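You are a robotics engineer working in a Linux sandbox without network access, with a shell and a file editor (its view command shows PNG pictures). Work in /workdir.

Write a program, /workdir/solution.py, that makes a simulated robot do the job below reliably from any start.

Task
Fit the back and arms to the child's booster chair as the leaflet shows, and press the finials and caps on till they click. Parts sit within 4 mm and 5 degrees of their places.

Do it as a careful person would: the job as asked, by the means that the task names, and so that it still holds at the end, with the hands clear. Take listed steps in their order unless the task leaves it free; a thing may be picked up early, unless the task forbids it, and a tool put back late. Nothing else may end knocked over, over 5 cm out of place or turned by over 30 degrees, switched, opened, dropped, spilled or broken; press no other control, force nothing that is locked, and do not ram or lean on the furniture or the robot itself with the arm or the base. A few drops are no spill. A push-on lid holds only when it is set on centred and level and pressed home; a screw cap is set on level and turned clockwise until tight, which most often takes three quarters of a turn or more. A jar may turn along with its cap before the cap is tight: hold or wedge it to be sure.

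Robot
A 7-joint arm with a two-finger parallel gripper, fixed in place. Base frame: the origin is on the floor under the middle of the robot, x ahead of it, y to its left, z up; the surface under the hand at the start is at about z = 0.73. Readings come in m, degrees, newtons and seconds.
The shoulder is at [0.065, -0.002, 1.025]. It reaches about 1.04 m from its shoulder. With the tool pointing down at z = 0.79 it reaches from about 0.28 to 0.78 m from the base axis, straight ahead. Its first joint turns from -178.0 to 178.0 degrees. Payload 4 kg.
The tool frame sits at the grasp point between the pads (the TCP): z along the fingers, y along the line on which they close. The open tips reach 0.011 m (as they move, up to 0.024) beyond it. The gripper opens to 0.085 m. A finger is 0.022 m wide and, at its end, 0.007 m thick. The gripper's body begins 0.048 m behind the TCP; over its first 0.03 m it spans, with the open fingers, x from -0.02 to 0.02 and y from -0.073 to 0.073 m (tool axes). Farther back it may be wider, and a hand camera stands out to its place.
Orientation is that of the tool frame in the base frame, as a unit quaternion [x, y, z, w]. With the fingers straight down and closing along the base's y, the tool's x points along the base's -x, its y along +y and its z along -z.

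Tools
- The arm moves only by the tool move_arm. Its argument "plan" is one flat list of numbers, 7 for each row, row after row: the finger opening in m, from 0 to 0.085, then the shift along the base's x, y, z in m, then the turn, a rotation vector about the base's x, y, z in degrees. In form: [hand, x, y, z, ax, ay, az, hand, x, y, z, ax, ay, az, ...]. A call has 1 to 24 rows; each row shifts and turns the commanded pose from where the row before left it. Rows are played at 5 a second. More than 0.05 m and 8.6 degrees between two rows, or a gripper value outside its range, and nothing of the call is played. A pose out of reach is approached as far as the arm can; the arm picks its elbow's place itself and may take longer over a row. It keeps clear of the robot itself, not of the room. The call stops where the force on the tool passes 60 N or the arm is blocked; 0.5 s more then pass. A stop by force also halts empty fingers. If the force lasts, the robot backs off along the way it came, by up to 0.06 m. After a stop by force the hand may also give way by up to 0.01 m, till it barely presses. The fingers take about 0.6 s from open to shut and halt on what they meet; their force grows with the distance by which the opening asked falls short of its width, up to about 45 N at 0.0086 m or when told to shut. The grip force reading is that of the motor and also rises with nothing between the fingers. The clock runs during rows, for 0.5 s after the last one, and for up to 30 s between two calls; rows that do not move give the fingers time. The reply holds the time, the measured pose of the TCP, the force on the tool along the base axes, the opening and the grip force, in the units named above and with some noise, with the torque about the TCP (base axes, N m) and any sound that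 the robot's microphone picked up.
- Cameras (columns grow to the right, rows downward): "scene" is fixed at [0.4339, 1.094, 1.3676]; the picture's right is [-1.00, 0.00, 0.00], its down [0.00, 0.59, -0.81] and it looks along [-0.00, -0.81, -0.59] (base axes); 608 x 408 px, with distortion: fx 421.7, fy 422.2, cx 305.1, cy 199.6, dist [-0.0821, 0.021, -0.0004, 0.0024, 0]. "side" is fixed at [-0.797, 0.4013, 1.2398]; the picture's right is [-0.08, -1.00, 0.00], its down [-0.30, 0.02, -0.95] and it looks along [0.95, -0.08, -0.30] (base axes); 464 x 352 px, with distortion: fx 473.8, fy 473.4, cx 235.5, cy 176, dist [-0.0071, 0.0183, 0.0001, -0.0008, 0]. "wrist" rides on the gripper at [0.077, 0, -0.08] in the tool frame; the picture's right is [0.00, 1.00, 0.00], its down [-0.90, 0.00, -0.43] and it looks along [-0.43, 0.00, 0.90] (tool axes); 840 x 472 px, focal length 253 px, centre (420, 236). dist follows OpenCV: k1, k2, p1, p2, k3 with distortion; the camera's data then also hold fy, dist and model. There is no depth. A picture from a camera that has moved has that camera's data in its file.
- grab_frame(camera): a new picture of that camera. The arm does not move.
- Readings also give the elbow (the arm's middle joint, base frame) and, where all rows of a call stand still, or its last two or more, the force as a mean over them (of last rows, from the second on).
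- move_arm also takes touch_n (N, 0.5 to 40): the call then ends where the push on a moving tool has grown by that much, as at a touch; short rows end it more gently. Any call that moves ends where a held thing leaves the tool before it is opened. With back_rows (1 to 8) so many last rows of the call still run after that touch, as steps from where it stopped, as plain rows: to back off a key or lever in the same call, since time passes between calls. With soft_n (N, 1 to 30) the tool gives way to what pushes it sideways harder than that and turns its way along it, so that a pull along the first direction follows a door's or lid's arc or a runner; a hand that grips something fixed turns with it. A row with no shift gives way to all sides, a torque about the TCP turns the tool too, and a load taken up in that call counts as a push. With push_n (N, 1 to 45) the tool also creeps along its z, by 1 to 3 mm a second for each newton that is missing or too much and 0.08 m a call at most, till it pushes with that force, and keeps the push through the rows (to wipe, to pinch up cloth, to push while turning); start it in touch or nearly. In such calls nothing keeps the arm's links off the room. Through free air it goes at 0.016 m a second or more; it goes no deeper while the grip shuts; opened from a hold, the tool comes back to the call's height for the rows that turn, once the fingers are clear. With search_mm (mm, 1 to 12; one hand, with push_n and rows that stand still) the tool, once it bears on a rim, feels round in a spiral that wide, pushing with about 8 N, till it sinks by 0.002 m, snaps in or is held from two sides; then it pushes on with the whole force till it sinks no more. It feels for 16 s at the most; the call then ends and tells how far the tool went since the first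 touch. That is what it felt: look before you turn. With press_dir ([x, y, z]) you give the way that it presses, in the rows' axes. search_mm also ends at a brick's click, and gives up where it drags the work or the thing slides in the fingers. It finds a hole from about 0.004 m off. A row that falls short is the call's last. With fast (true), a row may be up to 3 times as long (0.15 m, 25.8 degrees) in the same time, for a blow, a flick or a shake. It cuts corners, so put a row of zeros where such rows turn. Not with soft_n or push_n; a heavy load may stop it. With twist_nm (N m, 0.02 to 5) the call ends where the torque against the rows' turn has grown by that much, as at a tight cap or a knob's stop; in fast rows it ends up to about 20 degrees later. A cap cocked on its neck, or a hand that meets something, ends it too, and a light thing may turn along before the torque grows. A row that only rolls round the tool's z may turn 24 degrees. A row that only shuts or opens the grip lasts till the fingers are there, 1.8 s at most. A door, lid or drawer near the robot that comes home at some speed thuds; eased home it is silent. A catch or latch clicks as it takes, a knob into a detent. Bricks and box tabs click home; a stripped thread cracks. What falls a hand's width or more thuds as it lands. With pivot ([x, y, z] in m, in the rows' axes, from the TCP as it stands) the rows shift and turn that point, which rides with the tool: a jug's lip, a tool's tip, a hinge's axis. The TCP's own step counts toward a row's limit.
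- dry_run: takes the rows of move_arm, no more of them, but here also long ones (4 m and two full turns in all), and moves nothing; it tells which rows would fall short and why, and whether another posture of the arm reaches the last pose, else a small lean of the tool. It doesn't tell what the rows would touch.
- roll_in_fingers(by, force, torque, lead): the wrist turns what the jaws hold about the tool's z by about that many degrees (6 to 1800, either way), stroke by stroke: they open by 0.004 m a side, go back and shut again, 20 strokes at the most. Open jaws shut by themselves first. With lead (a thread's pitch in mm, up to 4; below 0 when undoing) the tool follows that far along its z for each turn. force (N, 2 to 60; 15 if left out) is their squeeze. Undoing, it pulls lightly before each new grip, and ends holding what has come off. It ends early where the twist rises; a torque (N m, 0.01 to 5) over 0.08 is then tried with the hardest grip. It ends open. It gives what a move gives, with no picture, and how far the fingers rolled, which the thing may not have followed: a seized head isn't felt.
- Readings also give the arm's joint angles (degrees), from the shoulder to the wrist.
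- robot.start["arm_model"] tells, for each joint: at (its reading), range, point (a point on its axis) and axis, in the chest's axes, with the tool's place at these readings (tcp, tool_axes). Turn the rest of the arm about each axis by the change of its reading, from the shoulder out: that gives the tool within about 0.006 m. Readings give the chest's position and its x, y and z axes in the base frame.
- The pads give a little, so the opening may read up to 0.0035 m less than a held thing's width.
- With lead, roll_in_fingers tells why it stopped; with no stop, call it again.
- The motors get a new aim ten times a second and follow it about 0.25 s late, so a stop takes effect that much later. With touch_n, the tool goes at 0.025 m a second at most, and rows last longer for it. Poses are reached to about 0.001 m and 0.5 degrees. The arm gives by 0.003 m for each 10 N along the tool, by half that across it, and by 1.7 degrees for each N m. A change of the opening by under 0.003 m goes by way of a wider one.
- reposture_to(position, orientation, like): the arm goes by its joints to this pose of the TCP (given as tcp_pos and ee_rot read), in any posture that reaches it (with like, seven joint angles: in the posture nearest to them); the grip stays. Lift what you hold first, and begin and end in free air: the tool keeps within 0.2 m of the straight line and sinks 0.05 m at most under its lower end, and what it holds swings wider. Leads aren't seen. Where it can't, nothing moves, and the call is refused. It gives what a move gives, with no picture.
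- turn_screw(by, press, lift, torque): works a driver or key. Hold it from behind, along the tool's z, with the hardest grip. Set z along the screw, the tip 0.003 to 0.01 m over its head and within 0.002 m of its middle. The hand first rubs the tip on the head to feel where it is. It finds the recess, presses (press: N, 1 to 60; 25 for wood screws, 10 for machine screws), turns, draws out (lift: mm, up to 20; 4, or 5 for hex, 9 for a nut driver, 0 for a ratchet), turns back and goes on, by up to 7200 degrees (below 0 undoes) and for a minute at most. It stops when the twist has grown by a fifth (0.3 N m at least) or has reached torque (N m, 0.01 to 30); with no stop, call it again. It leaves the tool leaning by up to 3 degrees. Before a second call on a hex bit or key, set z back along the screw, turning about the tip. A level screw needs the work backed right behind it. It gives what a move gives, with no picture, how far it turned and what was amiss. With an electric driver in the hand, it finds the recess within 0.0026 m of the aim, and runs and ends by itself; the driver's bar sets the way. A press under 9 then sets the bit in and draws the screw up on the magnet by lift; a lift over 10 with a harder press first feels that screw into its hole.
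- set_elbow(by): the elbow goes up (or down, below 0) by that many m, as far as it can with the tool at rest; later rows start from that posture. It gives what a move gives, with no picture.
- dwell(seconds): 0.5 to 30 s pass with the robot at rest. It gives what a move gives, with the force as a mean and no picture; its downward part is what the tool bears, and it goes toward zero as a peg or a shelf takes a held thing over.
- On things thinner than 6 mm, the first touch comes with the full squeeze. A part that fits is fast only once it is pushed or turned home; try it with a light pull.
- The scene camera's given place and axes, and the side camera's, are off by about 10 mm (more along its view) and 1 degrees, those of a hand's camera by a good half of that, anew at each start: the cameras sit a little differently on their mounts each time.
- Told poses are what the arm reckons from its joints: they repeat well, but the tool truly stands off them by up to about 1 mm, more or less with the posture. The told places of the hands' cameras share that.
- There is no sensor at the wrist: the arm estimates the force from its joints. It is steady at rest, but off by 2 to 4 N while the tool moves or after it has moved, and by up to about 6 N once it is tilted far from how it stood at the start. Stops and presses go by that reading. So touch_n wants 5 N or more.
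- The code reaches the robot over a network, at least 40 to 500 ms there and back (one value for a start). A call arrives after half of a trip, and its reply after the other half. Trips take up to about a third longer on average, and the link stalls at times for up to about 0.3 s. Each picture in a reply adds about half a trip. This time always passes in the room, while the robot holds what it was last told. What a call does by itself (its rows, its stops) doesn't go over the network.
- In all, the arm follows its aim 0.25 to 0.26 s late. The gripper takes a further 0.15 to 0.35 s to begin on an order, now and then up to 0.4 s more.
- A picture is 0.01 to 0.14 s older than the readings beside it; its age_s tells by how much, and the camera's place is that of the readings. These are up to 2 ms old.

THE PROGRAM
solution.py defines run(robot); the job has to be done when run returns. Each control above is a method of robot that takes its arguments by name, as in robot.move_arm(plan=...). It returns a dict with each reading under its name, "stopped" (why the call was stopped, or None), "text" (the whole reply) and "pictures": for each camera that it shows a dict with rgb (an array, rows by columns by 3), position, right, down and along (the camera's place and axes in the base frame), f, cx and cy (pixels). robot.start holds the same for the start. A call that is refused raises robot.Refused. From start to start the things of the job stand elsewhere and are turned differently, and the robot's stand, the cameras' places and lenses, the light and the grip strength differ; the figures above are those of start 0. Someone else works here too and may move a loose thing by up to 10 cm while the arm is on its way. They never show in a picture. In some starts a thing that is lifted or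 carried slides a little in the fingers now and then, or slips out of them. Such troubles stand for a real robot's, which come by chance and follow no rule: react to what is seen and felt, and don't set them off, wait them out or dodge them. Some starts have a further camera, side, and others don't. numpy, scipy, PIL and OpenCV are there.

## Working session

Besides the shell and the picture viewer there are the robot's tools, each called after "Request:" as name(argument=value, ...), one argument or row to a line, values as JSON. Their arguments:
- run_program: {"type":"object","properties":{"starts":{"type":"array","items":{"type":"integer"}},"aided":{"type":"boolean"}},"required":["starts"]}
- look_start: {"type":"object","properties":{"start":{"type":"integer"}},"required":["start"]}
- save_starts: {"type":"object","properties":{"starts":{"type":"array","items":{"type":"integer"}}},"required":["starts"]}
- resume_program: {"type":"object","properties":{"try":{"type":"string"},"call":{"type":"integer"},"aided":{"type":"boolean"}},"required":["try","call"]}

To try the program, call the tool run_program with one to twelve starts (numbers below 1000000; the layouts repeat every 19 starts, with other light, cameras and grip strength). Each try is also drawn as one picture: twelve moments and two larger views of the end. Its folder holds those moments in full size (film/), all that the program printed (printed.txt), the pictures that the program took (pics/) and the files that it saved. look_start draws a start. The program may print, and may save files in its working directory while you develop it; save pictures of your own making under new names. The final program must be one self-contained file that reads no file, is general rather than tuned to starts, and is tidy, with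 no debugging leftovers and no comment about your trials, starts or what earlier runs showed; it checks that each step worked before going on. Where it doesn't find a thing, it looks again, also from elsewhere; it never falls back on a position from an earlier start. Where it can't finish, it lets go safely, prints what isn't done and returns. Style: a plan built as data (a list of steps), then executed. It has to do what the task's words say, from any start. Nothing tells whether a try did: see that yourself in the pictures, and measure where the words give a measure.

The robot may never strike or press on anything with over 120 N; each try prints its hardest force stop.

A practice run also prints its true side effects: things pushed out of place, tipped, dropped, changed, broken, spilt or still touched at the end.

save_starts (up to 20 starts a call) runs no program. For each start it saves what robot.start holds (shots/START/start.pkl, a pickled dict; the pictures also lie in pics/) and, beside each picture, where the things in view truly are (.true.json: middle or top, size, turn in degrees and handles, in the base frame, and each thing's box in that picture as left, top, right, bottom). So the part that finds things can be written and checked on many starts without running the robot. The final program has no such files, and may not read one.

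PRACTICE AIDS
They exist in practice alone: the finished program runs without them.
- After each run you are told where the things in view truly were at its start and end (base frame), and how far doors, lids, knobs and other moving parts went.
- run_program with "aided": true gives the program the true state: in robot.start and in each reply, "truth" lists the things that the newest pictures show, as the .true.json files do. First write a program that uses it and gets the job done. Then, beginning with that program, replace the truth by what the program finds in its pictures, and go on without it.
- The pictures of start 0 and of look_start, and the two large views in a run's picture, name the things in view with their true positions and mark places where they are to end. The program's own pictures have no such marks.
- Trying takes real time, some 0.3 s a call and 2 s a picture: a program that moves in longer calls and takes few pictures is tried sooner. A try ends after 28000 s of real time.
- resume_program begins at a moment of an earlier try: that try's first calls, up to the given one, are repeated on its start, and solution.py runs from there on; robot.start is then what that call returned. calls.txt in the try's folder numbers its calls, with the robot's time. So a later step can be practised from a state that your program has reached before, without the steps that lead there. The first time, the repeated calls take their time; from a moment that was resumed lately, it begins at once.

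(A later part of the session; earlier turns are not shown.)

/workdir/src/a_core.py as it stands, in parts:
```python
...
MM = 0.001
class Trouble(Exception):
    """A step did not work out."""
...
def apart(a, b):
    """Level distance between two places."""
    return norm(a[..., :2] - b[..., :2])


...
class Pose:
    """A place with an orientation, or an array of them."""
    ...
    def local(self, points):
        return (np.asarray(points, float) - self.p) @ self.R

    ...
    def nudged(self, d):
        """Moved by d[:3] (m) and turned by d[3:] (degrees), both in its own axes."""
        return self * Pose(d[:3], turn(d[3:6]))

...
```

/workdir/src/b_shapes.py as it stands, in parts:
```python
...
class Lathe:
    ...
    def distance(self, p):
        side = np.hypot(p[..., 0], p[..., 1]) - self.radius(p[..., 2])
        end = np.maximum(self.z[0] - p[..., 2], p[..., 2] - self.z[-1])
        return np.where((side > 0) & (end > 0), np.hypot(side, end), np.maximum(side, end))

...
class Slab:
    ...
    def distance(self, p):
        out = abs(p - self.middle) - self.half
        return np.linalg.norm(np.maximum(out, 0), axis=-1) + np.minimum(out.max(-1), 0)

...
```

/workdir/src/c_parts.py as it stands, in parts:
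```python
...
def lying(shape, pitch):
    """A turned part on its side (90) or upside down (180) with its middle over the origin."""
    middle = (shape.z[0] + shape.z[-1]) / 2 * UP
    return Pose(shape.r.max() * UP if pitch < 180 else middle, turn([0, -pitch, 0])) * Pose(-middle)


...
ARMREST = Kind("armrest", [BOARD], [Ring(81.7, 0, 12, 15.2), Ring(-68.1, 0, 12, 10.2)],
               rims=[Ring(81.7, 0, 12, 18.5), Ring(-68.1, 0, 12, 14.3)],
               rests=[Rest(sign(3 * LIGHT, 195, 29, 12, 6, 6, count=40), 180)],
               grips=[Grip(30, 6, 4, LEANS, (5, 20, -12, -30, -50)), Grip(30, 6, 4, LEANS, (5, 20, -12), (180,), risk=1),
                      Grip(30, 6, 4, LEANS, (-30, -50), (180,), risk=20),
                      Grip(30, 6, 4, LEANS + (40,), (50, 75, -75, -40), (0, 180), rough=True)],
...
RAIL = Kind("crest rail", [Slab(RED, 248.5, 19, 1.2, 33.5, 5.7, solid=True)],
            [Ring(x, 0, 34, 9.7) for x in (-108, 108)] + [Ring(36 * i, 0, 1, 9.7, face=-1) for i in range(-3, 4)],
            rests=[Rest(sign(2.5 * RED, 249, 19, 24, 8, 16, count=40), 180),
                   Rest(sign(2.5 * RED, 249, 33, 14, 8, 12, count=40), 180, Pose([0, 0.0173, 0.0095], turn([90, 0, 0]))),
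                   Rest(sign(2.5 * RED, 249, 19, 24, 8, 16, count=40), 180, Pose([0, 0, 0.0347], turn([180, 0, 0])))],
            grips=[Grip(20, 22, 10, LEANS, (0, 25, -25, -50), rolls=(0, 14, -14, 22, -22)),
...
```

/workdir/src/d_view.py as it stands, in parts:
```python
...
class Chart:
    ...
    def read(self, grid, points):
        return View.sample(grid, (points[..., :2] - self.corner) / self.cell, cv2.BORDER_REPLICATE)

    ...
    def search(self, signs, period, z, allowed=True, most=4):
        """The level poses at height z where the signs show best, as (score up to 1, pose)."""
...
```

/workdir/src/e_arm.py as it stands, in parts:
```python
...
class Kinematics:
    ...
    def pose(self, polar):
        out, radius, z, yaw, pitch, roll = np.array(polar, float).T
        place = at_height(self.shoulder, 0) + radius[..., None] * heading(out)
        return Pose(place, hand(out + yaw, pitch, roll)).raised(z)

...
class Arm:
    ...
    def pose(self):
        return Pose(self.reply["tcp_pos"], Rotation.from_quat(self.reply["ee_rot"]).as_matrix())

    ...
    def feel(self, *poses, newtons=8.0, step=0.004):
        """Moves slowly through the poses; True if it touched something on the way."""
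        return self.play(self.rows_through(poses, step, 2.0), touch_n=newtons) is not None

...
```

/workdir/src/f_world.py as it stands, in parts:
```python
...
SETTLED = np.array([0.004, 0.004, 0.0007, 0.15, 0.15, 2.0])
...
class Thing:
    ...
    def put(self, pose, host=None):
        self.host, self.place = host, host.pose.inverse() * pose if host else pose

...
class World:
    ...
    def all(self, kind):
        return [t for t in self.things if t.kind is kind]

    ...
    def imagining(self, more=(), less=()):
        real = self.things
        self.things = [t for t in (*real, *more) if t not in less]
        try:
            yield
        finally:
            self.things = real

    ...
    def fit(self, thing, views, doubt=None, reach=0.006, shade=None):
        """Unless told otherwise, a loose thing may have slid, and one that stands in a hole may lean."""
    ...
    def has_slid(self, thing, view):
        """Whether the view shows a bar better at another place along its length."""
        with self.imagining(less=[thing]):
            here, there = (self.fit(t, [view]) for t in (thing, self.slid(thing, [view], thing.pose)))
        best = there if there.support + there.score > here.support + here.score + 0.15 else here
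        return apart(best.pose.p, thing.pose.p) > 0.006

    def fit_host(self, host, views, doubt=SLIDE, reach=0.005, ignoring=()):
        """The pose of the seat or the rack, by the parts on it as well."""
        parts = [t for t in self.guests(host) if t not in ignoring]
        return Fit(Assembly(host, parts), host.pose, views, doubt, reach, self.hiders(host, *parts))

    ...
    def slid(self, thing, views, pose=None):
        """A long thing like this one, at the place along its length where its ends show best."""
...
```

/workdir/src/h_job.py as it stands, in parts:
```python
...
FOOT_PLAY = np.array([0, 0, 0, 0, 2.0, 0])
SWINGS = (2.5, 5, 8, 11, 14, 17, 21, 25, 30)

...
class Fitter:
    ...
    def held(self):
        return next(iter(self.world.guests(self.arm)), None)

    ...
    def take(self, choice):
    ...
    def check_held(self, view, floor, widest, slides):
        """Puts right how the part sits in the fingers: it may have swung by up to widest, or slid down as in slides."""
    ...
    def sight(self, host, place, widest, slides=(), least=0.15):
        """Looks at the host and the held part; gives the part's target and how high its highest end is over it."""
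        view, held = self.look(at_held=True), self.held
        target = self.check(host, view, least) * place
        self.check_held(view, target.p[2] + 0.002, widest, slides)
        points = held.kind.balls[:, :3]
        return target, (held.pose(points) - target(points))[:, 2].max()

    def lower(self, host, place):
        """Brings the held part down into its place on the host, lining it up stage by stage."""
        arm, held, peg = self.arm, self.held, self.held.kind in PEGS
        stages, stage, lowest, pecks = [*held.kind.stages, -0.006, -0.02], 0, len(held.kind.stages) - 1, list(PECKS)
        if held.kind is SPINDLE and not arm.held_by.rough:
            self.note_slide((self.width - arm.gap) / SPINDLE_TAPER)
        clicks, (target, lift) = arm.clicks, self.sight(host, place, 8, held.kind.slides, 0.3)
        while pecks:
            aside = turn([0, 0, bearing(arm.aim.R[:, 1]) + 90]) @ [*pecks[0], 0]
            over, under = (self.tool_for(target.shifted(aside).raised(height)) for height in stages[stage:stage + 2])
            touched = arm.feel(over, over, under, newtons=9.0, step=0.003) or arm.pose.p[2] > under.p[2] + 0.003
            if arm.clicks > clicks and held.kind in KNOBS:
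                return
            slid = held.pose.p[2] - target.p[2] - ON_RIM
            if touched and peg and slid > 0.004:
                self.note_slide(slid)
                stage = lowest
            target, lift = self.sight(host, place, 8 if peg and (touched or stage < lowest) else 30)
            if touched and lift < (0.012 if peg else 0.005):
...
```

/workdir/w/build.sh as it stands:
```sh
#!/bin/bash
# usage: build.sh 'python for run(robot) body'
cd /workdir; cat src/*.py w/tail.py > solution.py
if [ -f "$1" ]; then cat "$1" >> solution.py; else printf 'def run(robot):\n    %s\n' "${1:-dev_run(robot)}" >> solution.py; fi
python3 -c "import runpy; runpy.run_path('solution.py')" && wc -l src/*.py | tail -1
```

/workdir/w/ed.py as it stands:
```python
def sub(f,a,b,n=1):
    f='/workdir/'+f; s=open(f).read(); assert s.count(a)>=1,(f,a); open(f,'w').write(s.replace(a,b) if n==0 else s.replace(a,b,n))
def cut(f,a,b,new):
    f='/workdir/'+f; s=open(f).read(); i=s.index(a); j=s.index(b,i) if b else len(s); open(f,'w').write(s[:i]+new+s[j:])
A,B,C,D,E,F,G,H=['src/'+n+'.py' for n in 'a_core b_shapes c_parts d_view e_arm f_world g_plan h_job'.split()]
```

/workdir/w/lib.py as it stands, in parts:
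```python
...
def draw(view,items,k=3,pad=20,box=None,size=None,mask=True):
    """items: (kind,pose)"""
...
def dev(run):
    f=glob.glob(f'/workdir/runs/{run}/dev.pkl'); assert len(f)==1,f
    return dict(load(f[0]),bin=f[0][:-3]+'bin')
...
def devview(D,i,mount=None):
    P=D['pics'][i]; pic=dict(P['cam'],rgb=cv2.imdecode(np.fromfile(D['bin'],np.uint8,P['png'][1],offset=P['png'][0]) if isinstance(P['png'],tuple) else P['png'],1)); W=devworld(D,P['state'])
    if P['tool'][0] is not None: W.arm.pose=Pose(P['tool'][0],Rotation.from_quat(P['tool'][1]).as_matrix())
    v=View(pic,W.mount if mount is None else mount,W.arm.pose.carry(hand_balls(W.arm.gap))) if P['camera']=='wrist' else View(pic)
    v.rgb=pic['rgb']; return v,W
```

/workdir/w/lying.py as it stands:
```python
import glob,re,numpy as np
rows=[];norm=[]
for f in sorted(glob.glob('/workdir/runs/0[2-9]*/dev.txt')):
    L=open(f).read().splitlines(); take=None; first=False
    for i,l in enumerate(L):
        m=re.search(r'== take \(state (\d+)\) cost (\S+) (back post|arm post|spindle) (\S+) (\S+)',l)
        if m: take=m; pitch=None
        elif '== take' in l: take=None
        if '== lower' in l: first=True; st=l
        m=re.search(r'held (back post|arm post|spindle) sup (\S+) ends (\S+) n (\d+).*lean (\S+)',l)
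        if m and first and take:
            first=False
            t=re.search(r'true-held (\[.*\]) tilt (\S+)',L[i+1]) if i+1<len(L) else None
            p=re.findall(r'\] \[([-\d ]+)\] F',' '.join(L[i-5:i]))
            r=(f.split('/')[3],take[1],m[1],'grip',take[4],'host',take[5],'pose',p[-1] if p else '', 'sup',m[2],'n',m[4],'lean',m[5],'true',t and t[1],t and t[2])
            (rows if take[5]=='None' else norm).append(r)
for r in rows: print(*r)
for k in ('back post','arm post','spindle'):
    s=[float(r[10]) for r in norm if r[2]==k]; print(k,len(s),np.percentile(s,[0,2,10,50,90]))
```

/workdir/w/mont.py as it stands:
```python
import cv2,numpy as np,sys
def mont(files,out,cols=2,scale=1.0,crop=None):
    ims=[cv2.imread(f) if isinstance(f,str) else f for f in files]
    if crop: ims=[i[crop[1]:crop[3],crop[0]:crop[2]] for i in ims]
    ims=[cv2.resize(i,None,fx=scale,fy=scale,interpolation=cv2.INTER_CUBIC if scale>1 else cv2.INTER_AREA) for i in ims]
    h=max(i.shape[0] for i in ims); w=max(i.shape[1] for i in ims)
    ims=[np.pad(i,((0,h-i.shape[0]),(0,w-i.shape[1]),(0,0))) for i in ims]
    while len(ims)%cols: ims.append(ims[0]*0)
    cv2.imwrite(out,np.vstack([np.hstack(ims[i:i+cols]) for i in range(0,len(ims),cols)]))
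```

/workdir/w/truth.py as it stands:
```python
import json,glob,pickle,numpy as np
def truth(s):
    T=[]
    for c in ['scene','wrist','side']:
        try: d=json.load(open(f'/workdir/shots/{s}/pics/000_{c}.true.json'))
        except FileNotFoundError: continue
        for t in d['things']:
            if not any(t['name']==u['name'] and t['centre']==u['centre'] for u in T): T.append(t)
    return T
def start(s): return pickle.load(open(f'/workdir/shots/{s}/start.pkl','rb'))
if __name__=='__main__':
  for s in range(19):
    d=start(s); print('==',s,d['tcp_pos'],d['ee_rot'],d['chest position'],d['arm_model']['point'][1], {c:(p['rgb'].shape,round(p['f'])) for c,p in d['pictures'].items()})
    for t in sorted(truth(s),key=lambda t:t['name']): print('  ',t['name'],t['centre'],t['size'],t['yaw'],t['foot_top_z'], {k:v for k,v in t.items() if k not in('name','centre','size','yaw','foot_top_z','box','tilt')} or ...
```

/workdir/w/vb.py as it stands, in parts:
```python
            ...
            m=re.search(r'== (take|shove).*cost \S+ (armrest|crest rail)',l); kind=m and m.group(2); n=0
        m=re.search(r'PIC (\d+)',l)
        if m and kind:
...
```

```bash
cd /workdir/w; cat > x.py <<'EOF'
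from lib import *
ims=[]
for run,i in (('044_start214',100),('044_start221',103)):
    D=dev(run); v,W=devview(D,i); t=W.all(RAIL)[0]
    with W.imagining(less=[t]):
        o=W.slid(t,[v],t.pose); f=W.fit(o,[v]); print(t.pose.local(o.pose.p),t.pose.local(f.pose.p))
    ims.append(np.hstack([draw(v,[(RAIL,p)],box=(270,0,570,400),k=1.2) for p in (t.pose,f.pose)]))
cv2.imwrite('a.png',np.hstack(ims))
EOF
python3 x.py; cat slides.py | head -50
```

```text
[0.015 0.    0.   ] [0.01250485 0.00009175 0.        ]
[-0.02 -0.    0.  ] [-0.01891821  0.00038848  0.        ]
import glob,re,sys
for f in sorted(glob.glob('/workdir/runs/0[123]*/dev.txt')):
    L=open(f).read().splitlines(); out=[]; n=0
    for i,l in enumerate(L):
        if '== lower' in l:
            n+=1
            h=[x for x in L[i:i+6] if ' held ' in x or 'true-held' in x][:2]
            if not h or 'pads' not in h[0]: continue
            v=lambda s:[float(x) for x in s.split()]
            p=v(re.search(r'pads \[(.*?)\]',h[0]).group(1)); t=v(re.search(r'\[([^\[]*?)\] tilt',h[1]).group(1)) if len(h)>1 and 'true' in h[1] else [0,0,0]
            if abs(p[2]+t[2])>4 and abs(t[2])<60: out.append(f"#{n} {h[0].split('held ')[1].split(' sup')[0]} seen {p[2]} left {t[2]}")
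        if 'slipped' in l and 'slipped' not in L[i-1]: out.append(f"#{n+1} SLIP")
    if out: print(f.split('/')[-2],out)
```

View /workdir/w/a.png

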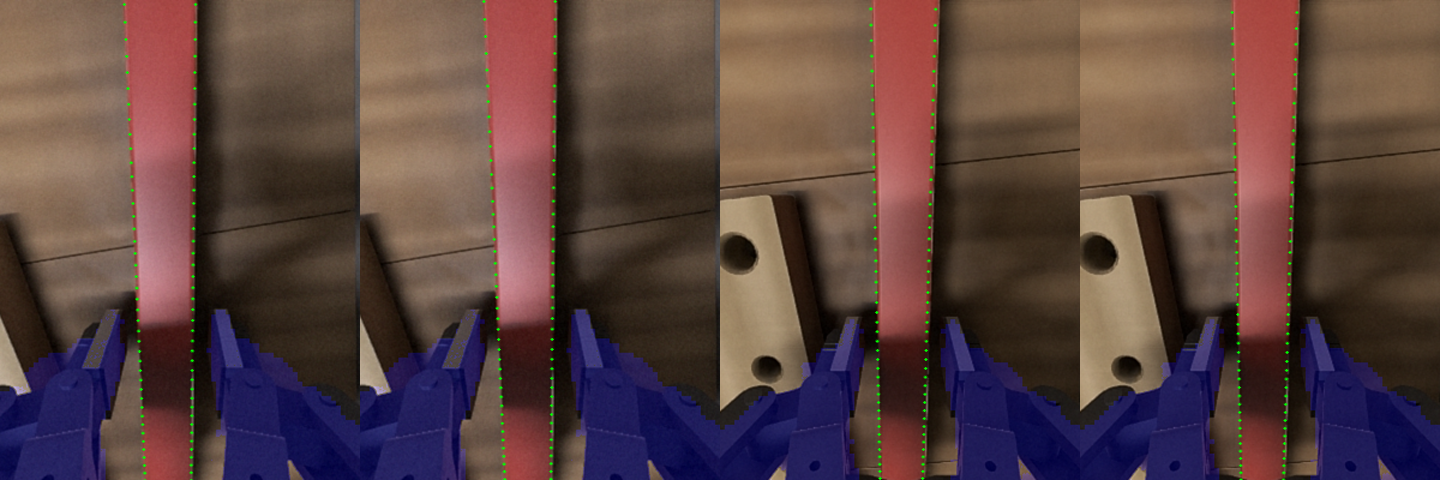

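```bash
cd /workdir/w; cat vs.py; cat > vs2.py <<'EOF'
from lib import *
import re
for f in sorted(glob.glob('/workdir/runs/044*/dev.txt')):
    L=open(f).read().splitlines(); run=f.split('/')[3]; D=dev(run)
    for n,l in enumerate(L):
        m=re.search(r'PIC (\d+)',l)
        if m and "'touch_n': 9.0" in L[n-1] and n+2<len(L) and re.search('fit (armrest|crest rail) 1',L[n+1]) and re.search('fit (armrest|crest rail) 1',L[n+2]):
            v,W=devview(D,int(m[1])); k=RAIL if 'rail' in L[n+1] else ARMREST
            t=min(W.all(k),key=lambda t:t.distance(W.arm.pose.p[None])[0]); P=t.pose; out=f"{run[-3:]} {k.name[:3]} x{P.local(W.arm.pose.p)[0]*1000:4.0f}"
            for s in (0,12,-12,25,-25,50,-50):
                t.put(P.nudged([s*MM,0,0,0,0,0]))
                with W.imagining(less=[t]):
                    a,b=(W.fit(u,[v]) for u in (t,W.slid(t,[v],t.pose)))
                d=(b.support+b.score-a.support-a.score); far=apart((b if d>0.15 else a).pose.p,t.pose.p)>0.006
                out+=f" |{a.ends:.1f} {b.ends:.1f} {d:.2f}{'*' if far else ' '}"
            print(out.replace('0.','.'))
EOF
python3 vs2.py
```

```text
from lib import *
R=[]
for run in sys.argv[2:]:
    D=dev(run); calls=[P['state']['call'] for P in D['pics']]
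    for s in D['states']:
        if s['name']=='verify':
            i=next((k for k,c in enumerate(calls) if c>s['call']),None)
            if i is None: continue
            v,W=devview(D,i); t=next((t for t in W.spare() if t.host is W.seat),None)
            if t is None: continue
            W.seat.put(W.fit_host(W.seat,[v],SETTLED,ignoring=[t]).pose)
            def meas(t):
                f=W.fit(t,[v],SEATED,0.004,0.5); return f.support,f.ends,f.count,1000*norm(f.pose(t.kind.middle)-t.middle),f.pose.lean
            R.append((run,i,t.kind.name,1,*meas(t)))
            for kind,place in CHAIR:
                if not W.standing_at(W.seat.pose*place) and norm(place.p[:2]-t.place.p[:2])<0.1:
                    u=Thing(kind,W.seat.pose*place,W.seat); R.append((run,i,kind.name,0,*meas(u)))
pickle.dump(R,open(sys.argv[1],'wb'))
214 arm x   1 |.8 .8 .00  |.4 .8 .45* |.1 .8 .69* |.1 .8 .92* |.1 .8 .77* |.1 .8 .89* |.0 .8 .77*
214 arm x -22 |.6 .6 -.00  |.2 .6 .43* |.0 .6 .53* |.2 .6 .61* |.1 .6 .51* |.1 .6 .75* |.0 .6 .55*
214 cre x -28 |.0 .3 .16* |.0 .0 -.03  |.0 .3 .16* |.0 .3 .46* |.0 .3 .37* |.0 .3 .49* |.0 .3 .53*
214 cre x -27 |.0 .2 .08  |.0 .0 .00  |.0 .0 -.01  |.0 .2 .34* |.0 .2 .14  |.0 .2 .44* |.0 .2 .37*
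215 arm x -34 |.6 .6 .00  |.3 .6 .42* |.0 .6 .82* |.0 .6 .62* |.1 .6 .83* |.1 .6 .67* |.1 .6 .79*
215 arm x -12 |.8 .8 .00  |.3 .8 .46* |.4 .8 .27* |.1 .8 .66* |.1 .8 .83* |.2 .8 .58* |.0 .8 .87*
215 arm x -56 |.8 .8 .00  |.3 .8 .44* |.1 .8 .84* |.1 .8 .71* |.1 .8 1.00* |.0 .8 .82* |.0 .8 1.10*
215 arm x -39 |.6 .6 .00  |.3 .6 .34* |.1 .6 .69* |.1 .6 .70* |.2 .6 .65* |.1 .6 .59* |.0 .6 .64*
215 arm x -39 |.7 .7 .00  |.3 .7 .50* |.1 .7 .79* |.1 .7 .75* |.2 .7 .80* |.0 .7 .71* |.0 .7 .77*
215 cre x -28 |.0 .0 .01  |.0 .0 .08  |.0 .0 .00  |.1 .0 .27* |.0 .0 .02  |.0 .0 .39* |.0 .0 .31*
216 arm x  65 |.8 .8 .00  |.1 .8 .91* |.1 .8 .80* |.1 .8 .93* |.1 .8 .92* |.2 .8 .98* |.0 .8 1.14*
216 arm x -33 |.6 .6 -.00  |.1 .6 .58* |.1 .6 .73* |.1 .6 .46* |.1 .6 .71* |.0 .6 .53* |.0 .6 .76*
216 arm x -33 |.6 .6 -.00  |.3 .6 .37* |.1 .6 .62* |.2 .6 .36* |.1 .6 .61* |.0 .6 .50* |.0 .6 .65*
216 cre x -27 |.0 .0 -.00  |.0 .0 .07  |.0 .0 .12  |.0 .0 .19* |.0 .0 .23* |.0 .0 .29* |.0 .0 .32*
217 arm x -18 |.6 .6 .00  |.1 .6 .61* |.1 .6 .57* |.1 .6 .65* |.1 .6 .46* |.0 .6 .61* |.0 .6 .57*
217 arm x -47 |.5 .5 .00  |.5 .5 -.00* |.5 .5 .00* |.2 .5 .38* |.1 .5 .69* |.0 .5 .58* |.0 .5 .80*
217 cre x -27 |.0 .0 .03  |.1 .0 .08  |.0 .0 .06  |.0 .0 .29* |.0 .0 .23* |.0 .0 .38* |.0 .0 .37*
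218 arm x -33 |.1 .0 -.06  |.2 .1 -.10* |.1 .1 -.00  |.2 .1 -.13* |.1 .2 .06  |.0 .0 -.06* |.0 .1 .12*
218 arm x -37 |.7 .7 .00  |.3 .7 .38* |.1 .7 .82* |.0 .7 .65* |.0 .7 .89* |.1 .7 .62* |.0 .7 .88*
218 arm x-116 |.6 .6 .00  |.6 .6 -.00* |.1 .6 .72* |.0 .6 .96* |.0 .6 .78* |.1 .6 1.02* |.3 .6 .36*
218 arm x  65 |.8 .8 -.00  |.3 .8 .79* |.1 .8 .97* |.1 .8 .95* |.1 .8 1.00* |.0 .8 1.16* |.0 .8 1.30*
218 arm x -33 |.3 .3 .00  |.2 .7 .48* |.0 .7 .93* |.0 .3 .18* |.1 .3 .41* |.0 .3 .29* |.0 .3 .46*
218 cre x -53 |.8 .8 .00  |.8 .8 .00* |.2 .8 .57* |.1 .8 .73* |.0 .8 .57* |.0 .8 .88* |.0 .8 .63*
219 arm x -33 |.4 .4 -.00  |.2 .4 .05  |.0 .4 .53* |.0 .4 .28* |.1 .4 .56* |.2 .4 .26* |.0 .4 .62*
219 arm x -15 |.7 .7 .00  |.7 .7 .02* |.1 .7 .80* |.0 .7 .71* |.1 .7 .78* |.1 .7 .66* |.1 .7 .78*
219 arm x  71 |.6 .6 .00  |.2 .6 .62* |.3 .6 .60* |.2 .6 .75* |.1 .6 .76* |.2 .6 .94* |.0 .6 .94*
219 arm x -33 |.4 .4 -.00  |.5 .4 -.22* |.1 .4 .43* |.0 .4 .32* |.1 .4 .53* |.0 .4 .39* |.1 .4 .59*
219 cre x   5 |.3 .3 .00  |.3 .3 -.02* |.3 .3 -.03* |.3 .3 -.03* |.0 .3 .44* |.0 .3 .35* |.1 .3 .51*
220 arm x -16 |.8 .8 -.00  |.1 .8 .76* |.1 .8 .71* |.2 .8 .65* |.2 .8 .55* |.0 .8 .70* |.1 .8 .64*
220 arm x -53 |.6 .6 .00  |.3 .6 .36* |.0 .6 .79* |.1 .6 .60* |.1 .6 .86* |.1 .6 .64* |.0 .6 .91*
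220 cre x   4 |.9 .9 .00  |.1 .9 .77* |.1 .9 .69* |.0 .9 .84* |.0 .9 .51* |.0 .9 .92* |.0 .9 .54*
221 arm x   0 |.1 .0 .02  |.0 .0 .03  |.0 .0 .04  |.2 .0 .14  |.0 .0 .30* |.1 .0 .59* |.0 .0 .67*
221 arm x  -2 |.9 .9 -.00  |.1 .9 .96* |.1 .9 .84* |.1 .9 1.00* |.1 .9 .87* |.0 .9 1.15* |.0 .9 .99*
221 arm x  -9 |.8 .8 .00  |.8 .8 .00* |.0 .8 .89* |.1 .8 .81* |.0 .8 1.01* |.0 .8 .94* |.1 .8 1.06*
221 cre x  28 |.0 .3 .18* |.0 .0 .11  |.0 .3 .18* |.0 .3 .46* |.0 .3 .39* |.0 .3 .58* |.1 .3 .40*
221 cre x  -5 |.9 .9 -.00  |.2 .9 .70* |.1 .9 .81* |.0 .9 .61* |.0 .9 .87* |.0 .9 .62* |.0 .9 .92*
222 arm x -33 |.3 .3 -.00  |.2 .3 .10  |.1 .3 .39* |.1 .3 .20* |.1 .3 .47* |.1 .3 .29* |.1 .3 .54*
222 arm x  -8 |.7 .7 .00  |.1 .7 .58* |.1 .7 .72* |.4 .7 .29* |.1 .7 .73* |.2 .7 .52* |.1 .7 .80*
222 cre x  50 |.7 .7 -.00  |.1 .7 .65* |.7 .7 .01* |.3 .7 .57* |.2 .7 .60* |.3 .7 .56* |.2 .7 .71*
```

```bash
cd /workdir; sed -i 's/here.support + here.score + 0.15 else here/here.support + here.score + 0.25 else here/' src/f_world.py; python3 - <<'EOF'
import re
s=open('/workdir/w/lying.py').read()
s=s.replace("(rows if take[5]=='None' else norm).append(r)","(rows if take[4]!='0' or (p and int(p[-1].split()[2])<-25) else norm).append(r)")
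s=s.replace("for r in rows: print(*r)","for r in rows: print(*[x for x in r if x not in ('host','None','pose','true')])")
open('/workdir/w/lying.py','w').write(s)
EOF
python3 w/lying.py | head -60
```

```text
028_start4 25 back post grip 0  61 118 -60   0 sup 0.66 n 227 lean 7.7 [ 0.8 -0.5  1.4] 8
029_start13 77 spindle grip 0  51 -94 -60   0 sup 0.90 n 130 lean 0.9 [-12.5   0.9  -7.5] 2
029_start13 88 spindle grip 0  51 -94 -60   0 sup 0.87 n 130 lean 3.1 [-9.3  0.3 -7. ] 2
030_start132 77 spindle grip 0  61 136 -61   0 sup 0.94 n 124 lean 0.9 [-2.8  0.6  0.4] 1
036_start185 15 back post grip 0  60 136 -45   0 sup 0.76 n 201 lean 2.0 [-0.1  0.1  2.6] 0
036_start186 16 back post grip 0  47 114 -45   0 sup 0.80 n 198 lean 1.8 [-0.6 -0.1  3. ] 1
036_start187 36 arm post grip 0   50 -112  -60    0 sup 0.77 n 123 lean 0.9 [-0.2 -0.8  1.6] 1
036_start188 39 arm post grip 0  15 100 -60   0 sup 0.77 n 118 lean 1.2 [ 0.2  0.5 -0.5] 1
036_start188 57 arm post grip 0  17  83 -60   0 sup 0.82 n 121 lean 1.2 [-0.2  0.1  0.1] 0
036_start189 26 arm post grip 0  72  95 -60   0 sup 0.75 n 121 lean 0.3 [0.4 0.2 0.6] 0
036_start193 34 arm post grip 0  55 -85 -61   0 sup 0.79 n 127 lean 0.9 [ 0.1  0.6 -1. ] 1
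036_start194 74 spindle grip 0   45 -150  -45    0 sup 0.83 n 133 lean 11.0 [-4.7  0.5 -3.5] 8
037_start187 5 spindle grip 0   38 -145  -45    0 sup 0.90 n 131 lean 1.2 [-2.8  0.1  2.2] 2
044_start213 24 arm post grip 0  64  71 -60   0 sup 0.31 n 120 lean 1.4 [-12.2  -1.4  14.7] 21
044_start213 30 arm post grip 0  64 100 -87   0 sup 0.23 n 108 lean 0.2 [-33.5  -2.   44.5] 68
back post 251 [0.33 0.59 0.66 0.79 0.89]
arm post 237 [0.64 0.68 0.73 0.87 0.97]
spindle 538 [0.46 0.61 0.69 0.85 0.96]
```

```bash
cd /workdir/w; cat > e9.py <<'EOF'
from ed import *
sub(H,'SWINGS = (2.5, 5, 8, 11, 14, 17, 21, 25, 30)','SWINGS = (2.5, 5, 8, 11, 14, 17, *range(21, 61, 4))')
sub(H,'''        clicks, (target, lift) = arm.clicks, self.sight(host, place, 8, held.kind.slides, 0.3)
''','''        clicks, tilt, may_droop = arm.clicks, arm.aim.R[2, 2], self.origin.target.lean > 45
        target, lift = self.sight(host, place, 60 if may_droop else 8, held.kind.slides, 0.3)
''')
sub(H,'''            touched = arm.feel(over, over, under''','''            if over.R[2, 2] > tilt + 0.25:
                raise Trouble(f"the {held.kind.name} has swung too far in the fingers")
            touched = arm.feel(over, over, under''')
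EOF
python3 e9.py; cat > x.py <<'EOF'
from lib import *
class J(Fitter):
    def __init__(s,W): s.world=W; s.arm=W.arm
for run,st in (('044_start213',24),('044_start213',30),('036_start187',36),('036_start188',39),('036_start188',57),('036_start189',26),('036_start193',34),('036_start194',74),('037_start187',5),('036_start185',15),('036_start186',16),('030_start132',77)):
    D=dev(run); s=next(x for x in D['states'][st:] if x['name']=='lower'); i=next(k for k,P in enumerate(D['pics']) if P['state']['call']>s['call'])
    out=''
    for wide in (8,60):
        v,W=devview(D,i); j=J(W); j.hold=Pose(*s['hold']) if s.get('hold') else W.held.place; t=time.time()
        W.seat.put(W.fit_host(W.seat,[v],SETTLED).pose)
        f=j.check_held(v,0.778,wide,W.held.kind.slides); out+=f' | sup {f.support:.2f} n {f.count} lean {W.held.pose.lean:.1f} {time.time()-t:.1f}s'
    print(run,st,W.held.kind.name,out)
EOF
python3 x.py
```

```text
044_start213 24 arm post  | sup 0.31 n 120 lean 1.4 0.3s | sup 0.69 n 109 lean 20.2 0.9s
044_start213 30 arm post  | sup 0.23 n 108 lean 0.2 0.3s | sup 0.45 n 52 lean 47.4 0.9s
036_start187 36 arm post  | sup 0.79 n 126 lean 0.3 0.3s | sup 0.79 n 126 lean 0.3 0.9s
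036_start188 39 arm post  | sup 0.76 n 118 lean 1.2 0.3s | sup 0.76 n 118 lean 1.2 0.9s
036_start188 57 arm post  | sup 0.82 n 120 lean 1.2 0.3s | sup 0.82 n 120 lean 1.2 0.9s
036_start189 26 arm post  | sup 0.75 n 120 lean 0.3 0.2s | sup 0.75 n 120 lean 0.3 0.8sTraceback (most recent call last):
  File "/workdir/w/x.py", line 5, in <module>
    D=dev(run); s=next(x for x in D['states'][st:] if x['name']=='lower'); i=next(k for k,P in enumerate(D['pics']) if P['state']['call']>s['call'])
  File "/workdir/w/lib.py", line 51, in dev
    f=glob.glob(f'/workdir/runs/{run}/dev.pkl'); assert len(f)==1,f
                                                        ^^^^^^^^^
AssertionError: []
```

```bash
cd /workdir; w/build.sh 'dev_run(robot,resume=("044_start213",25),last=7)'
```

```text
  2179 total
```

Request:
resume_program(
  try="044_start213",
  call=92,
  aided=true,
)

```text
start 213: the program ran to its end; ended at 357 s after 77 calls; force stops 0; side effects: none; picture: runs/045_start213/film.png
truly, at the start (base frame, m): booster chair seat middle [0.411, 0.411, 0.759], turned -45.0 degrees; chair back post middle [0.652, 0.309, 0.844], turned -47.0 degrees; chair back post middle [0.62, 0.345, 0.844], turned -47.0 degrees; chair arm post middle [0.505, 0.174, 0.795], turned -47.0 degrees; chair arm post middle [0.473, 0.209, 0.795], turned -47.0 degrees; chair spindle middle [0.616, 0.275, 0.826], turned -47.0 degrees; chair spindle middle [0.583, 0.311, 0.826], turned -47.0 degrees; chair spindle middle [0.579, 0.241, 0.826], turned -47.0 degrees; chair spindle middle [0.546, 0.277, 0.826], turned -47.0 degrees; chair spindle middle [0.542, 0.208, 0.826], turned -47.0 degrees; chair armrest middle [0.565, 0.491, 0.736], turned -134.0 degrees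; chair armrest middle [0.355, 0.65, 0.736], turned -75.0 degrees; red crest rail middle [0.667, 0.235, 0.747], turned 39.0 degrees; red chair finial middle [0.234, 0.36, 0.741], turned 40.0 degrees; red chair finial middle [0.285, 0.526, 0.741], turned -48.0 degrees; dark armrest cap middle [0.263, 0.304, 0.738], turned 91.0 degrees
truly, at the end (base frame, m): booster chair seat middle [0.411, 0.411, 0.759], turned -45.0 degrees; chair back post middle [0.552, 0.399, 0.864], turned -30.0 degrees; chair back post middle [0.399, 0.552, 0.864], turned -18.0 degrees; chair arm post middle [0.446, 0.293, 0.815], turned -30.0 degrees; chair arm post middle [0.293, 0.446, 0.815], turned 10.0 degrees; chair spindle middle [0.616, 0.275, 0.826], turned -47.0 degrees; chair spindle middle [0.583, 0.311, 0.826], turned -47.0 degrees; chair spindle middle [0.579, 0.241, 0.826], turned -47.0 degrees; chair spindle middle [0.546, 0.277, 0.826], turned -47.0 degrees; chair spindle middle [0.542, 0.208, 0.826], turned -47.0 degrees; chair armrest middle [0.565, 0.491, 0.736], turned -134.0 degrees; chair armrest middle [0.341, 0.494, 0.857], turned -45.0 degrees; red crest rail middle [0.667, 0.235, 0.747], turned 39.0 degrees; red chair finial middle [0.234, 0.36, 0.741], turned 40.0 degrees; red chair finial middle [0.286, 0.536, 0.741], turned -63.0 degrees; dark armrest cap middle [0.263, 0.304, 0.738], turned 91.0 degrees
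finished 356.3
```

```bash
cd /workdir; grep -v "PIC\|fit chair" runs/045_start213/dev.txt | cut -c1-180 | head -24; ls runs | tail -3; df -h /workdir | tail -1
```

```text
[ 92   0.0] == fit (state 0) arm post 
[ 92   0.0] == take (state 1) cost 4.5 arm post 0 None
[ 92   0.0] == set_down (state 2) cost 4.5 arm post 0 seat
[ 93 214.0]   set_ 0 {'by': 0.15} [0.5052 0.7983] [ 73 -62  31   0] F [0.5, -0.2, 0.4] T [0.0, 0.22, -0.04] gap 10.1 elb 50 out of reach, approached as far as the arm can: row 1
[ 94 219.7]   move 24  [0.4971 0.9086] [ 69  89 -51   0] F [-0.5, -1.1, -0.2] T [0.03, -0.09, 0.14] gap 10.1 elb -94
[ 95 221.2]   move 4  [0.4952 0.918 ] [ 64 116 -60   0] F [1.3, 0.1, -0.5] T [-0.02, 0.04, 0.09] gap 10.1 elb -99
[ 95 221.2] == lower (state 3) seat 
[ 96 221.2]     held arm post sup 0.73 ends 0.72 n 110 pads [ 3.7 -0.4  0.5] origin [-18.   -0.5  23.6] [  0.1 -19.6  -0.1] lean 19.6 z 0.8218
[ 96 221.2]        true-held [-0.7  0.4 -0.2] tilt 21
[ 97 226.6]   move 16 {'touch_n': 9.0} [0.499  0.9109] [ 64 116 -40   0] F [-0.4, 0.3, 0.3] T [-0.02, 0.05, 0.06] gap 10.1 elb -112
[ 98 226.6]     held arm post sup 0.86 ends 0.71 n 107 pads [-1.8  0.4 -0.3] origin [-3.  -0.1  0.6] [ 0.3 -0.9 -0.2] lean 0.8 z 0.8060
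[ 98 226.6]        true-held [ 1.1 -0.2  0.1] tilt 2
[ 99 230.9]   move 14 {'touch_n': 9.0} [0.4987 0.8809] [ 64 116 -40   0] F [-0.8, -1.5, 7.2] T [0.01, -0.25, 0.01] gap 9.7 elb -114
[100 230.9]     held arm post sup 0.69 ends 0.34 n 79 pads [0.6 0.2 0. ] origin [-0.9 -0.1  1.1] [ 0.1 -1.1 -0.1] lean 2.2 z 0.7758
[100 230.9]        true-held [ 1.9 -0.3 -0.8] tilt 1
[100 230.9] == press (state 4) seat  0
[101 233.2]   move 4 {'touch_n': 10.0} [0.4991 0.8802] [ 64 116 -41   0] F [-0.7, -3.1, 16.7] T [-0.05, -0.27, 0.06] gap 10.1 elb -113
[101 233.2] == let_go (state 5)  seat
[102 235.1]   move 1  [0.4998 0.8798] [ 64 116 -41   0] F [0.4, -1.1, 0.6] T [0.11, 0.05, 0.1] gap 28.1 elb -114
[103 236.3]   move 2  [0.4978 0.9038] [ 64 116 -40   0] F [-1.1, -0.6, -0.6] T [0.03, -0.1, 0.23] gap 28.1 elb -111
[103 236.3] == verify (state 6) arm post
[104 236.3]     fit arm post 1 sup 0.73 ends 0.41 n 100 [-0.3  0.2 -0.4  0.4 -0.2  0. ] lean 0.4
[105 239.6]   set_ 0 {'by': 0.15} [0.4976 0.9036] [ 64 116 -40   0] F [-0.8, 1.0, 1.1] T [-0.1, 0.11, 0.04] gap 28.1 elb -57 out of reach, approached as far as the arm can: row 1
[106 245.3]   move 24  [0.4665 0.8809] [ 70  13 -23   0] F [1.2, -0.1, -0.2] T [-0.08, 0.22, 0.06] gap 0.0 elb -33
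044_start221
044_start222
045_start213
/dev/vda        252G   23G   59G  28% /
```

```bash
cd /workdir; w/build.sh 'dev_run(robot,drops=0.13)'
```

```text
  2179 total
```

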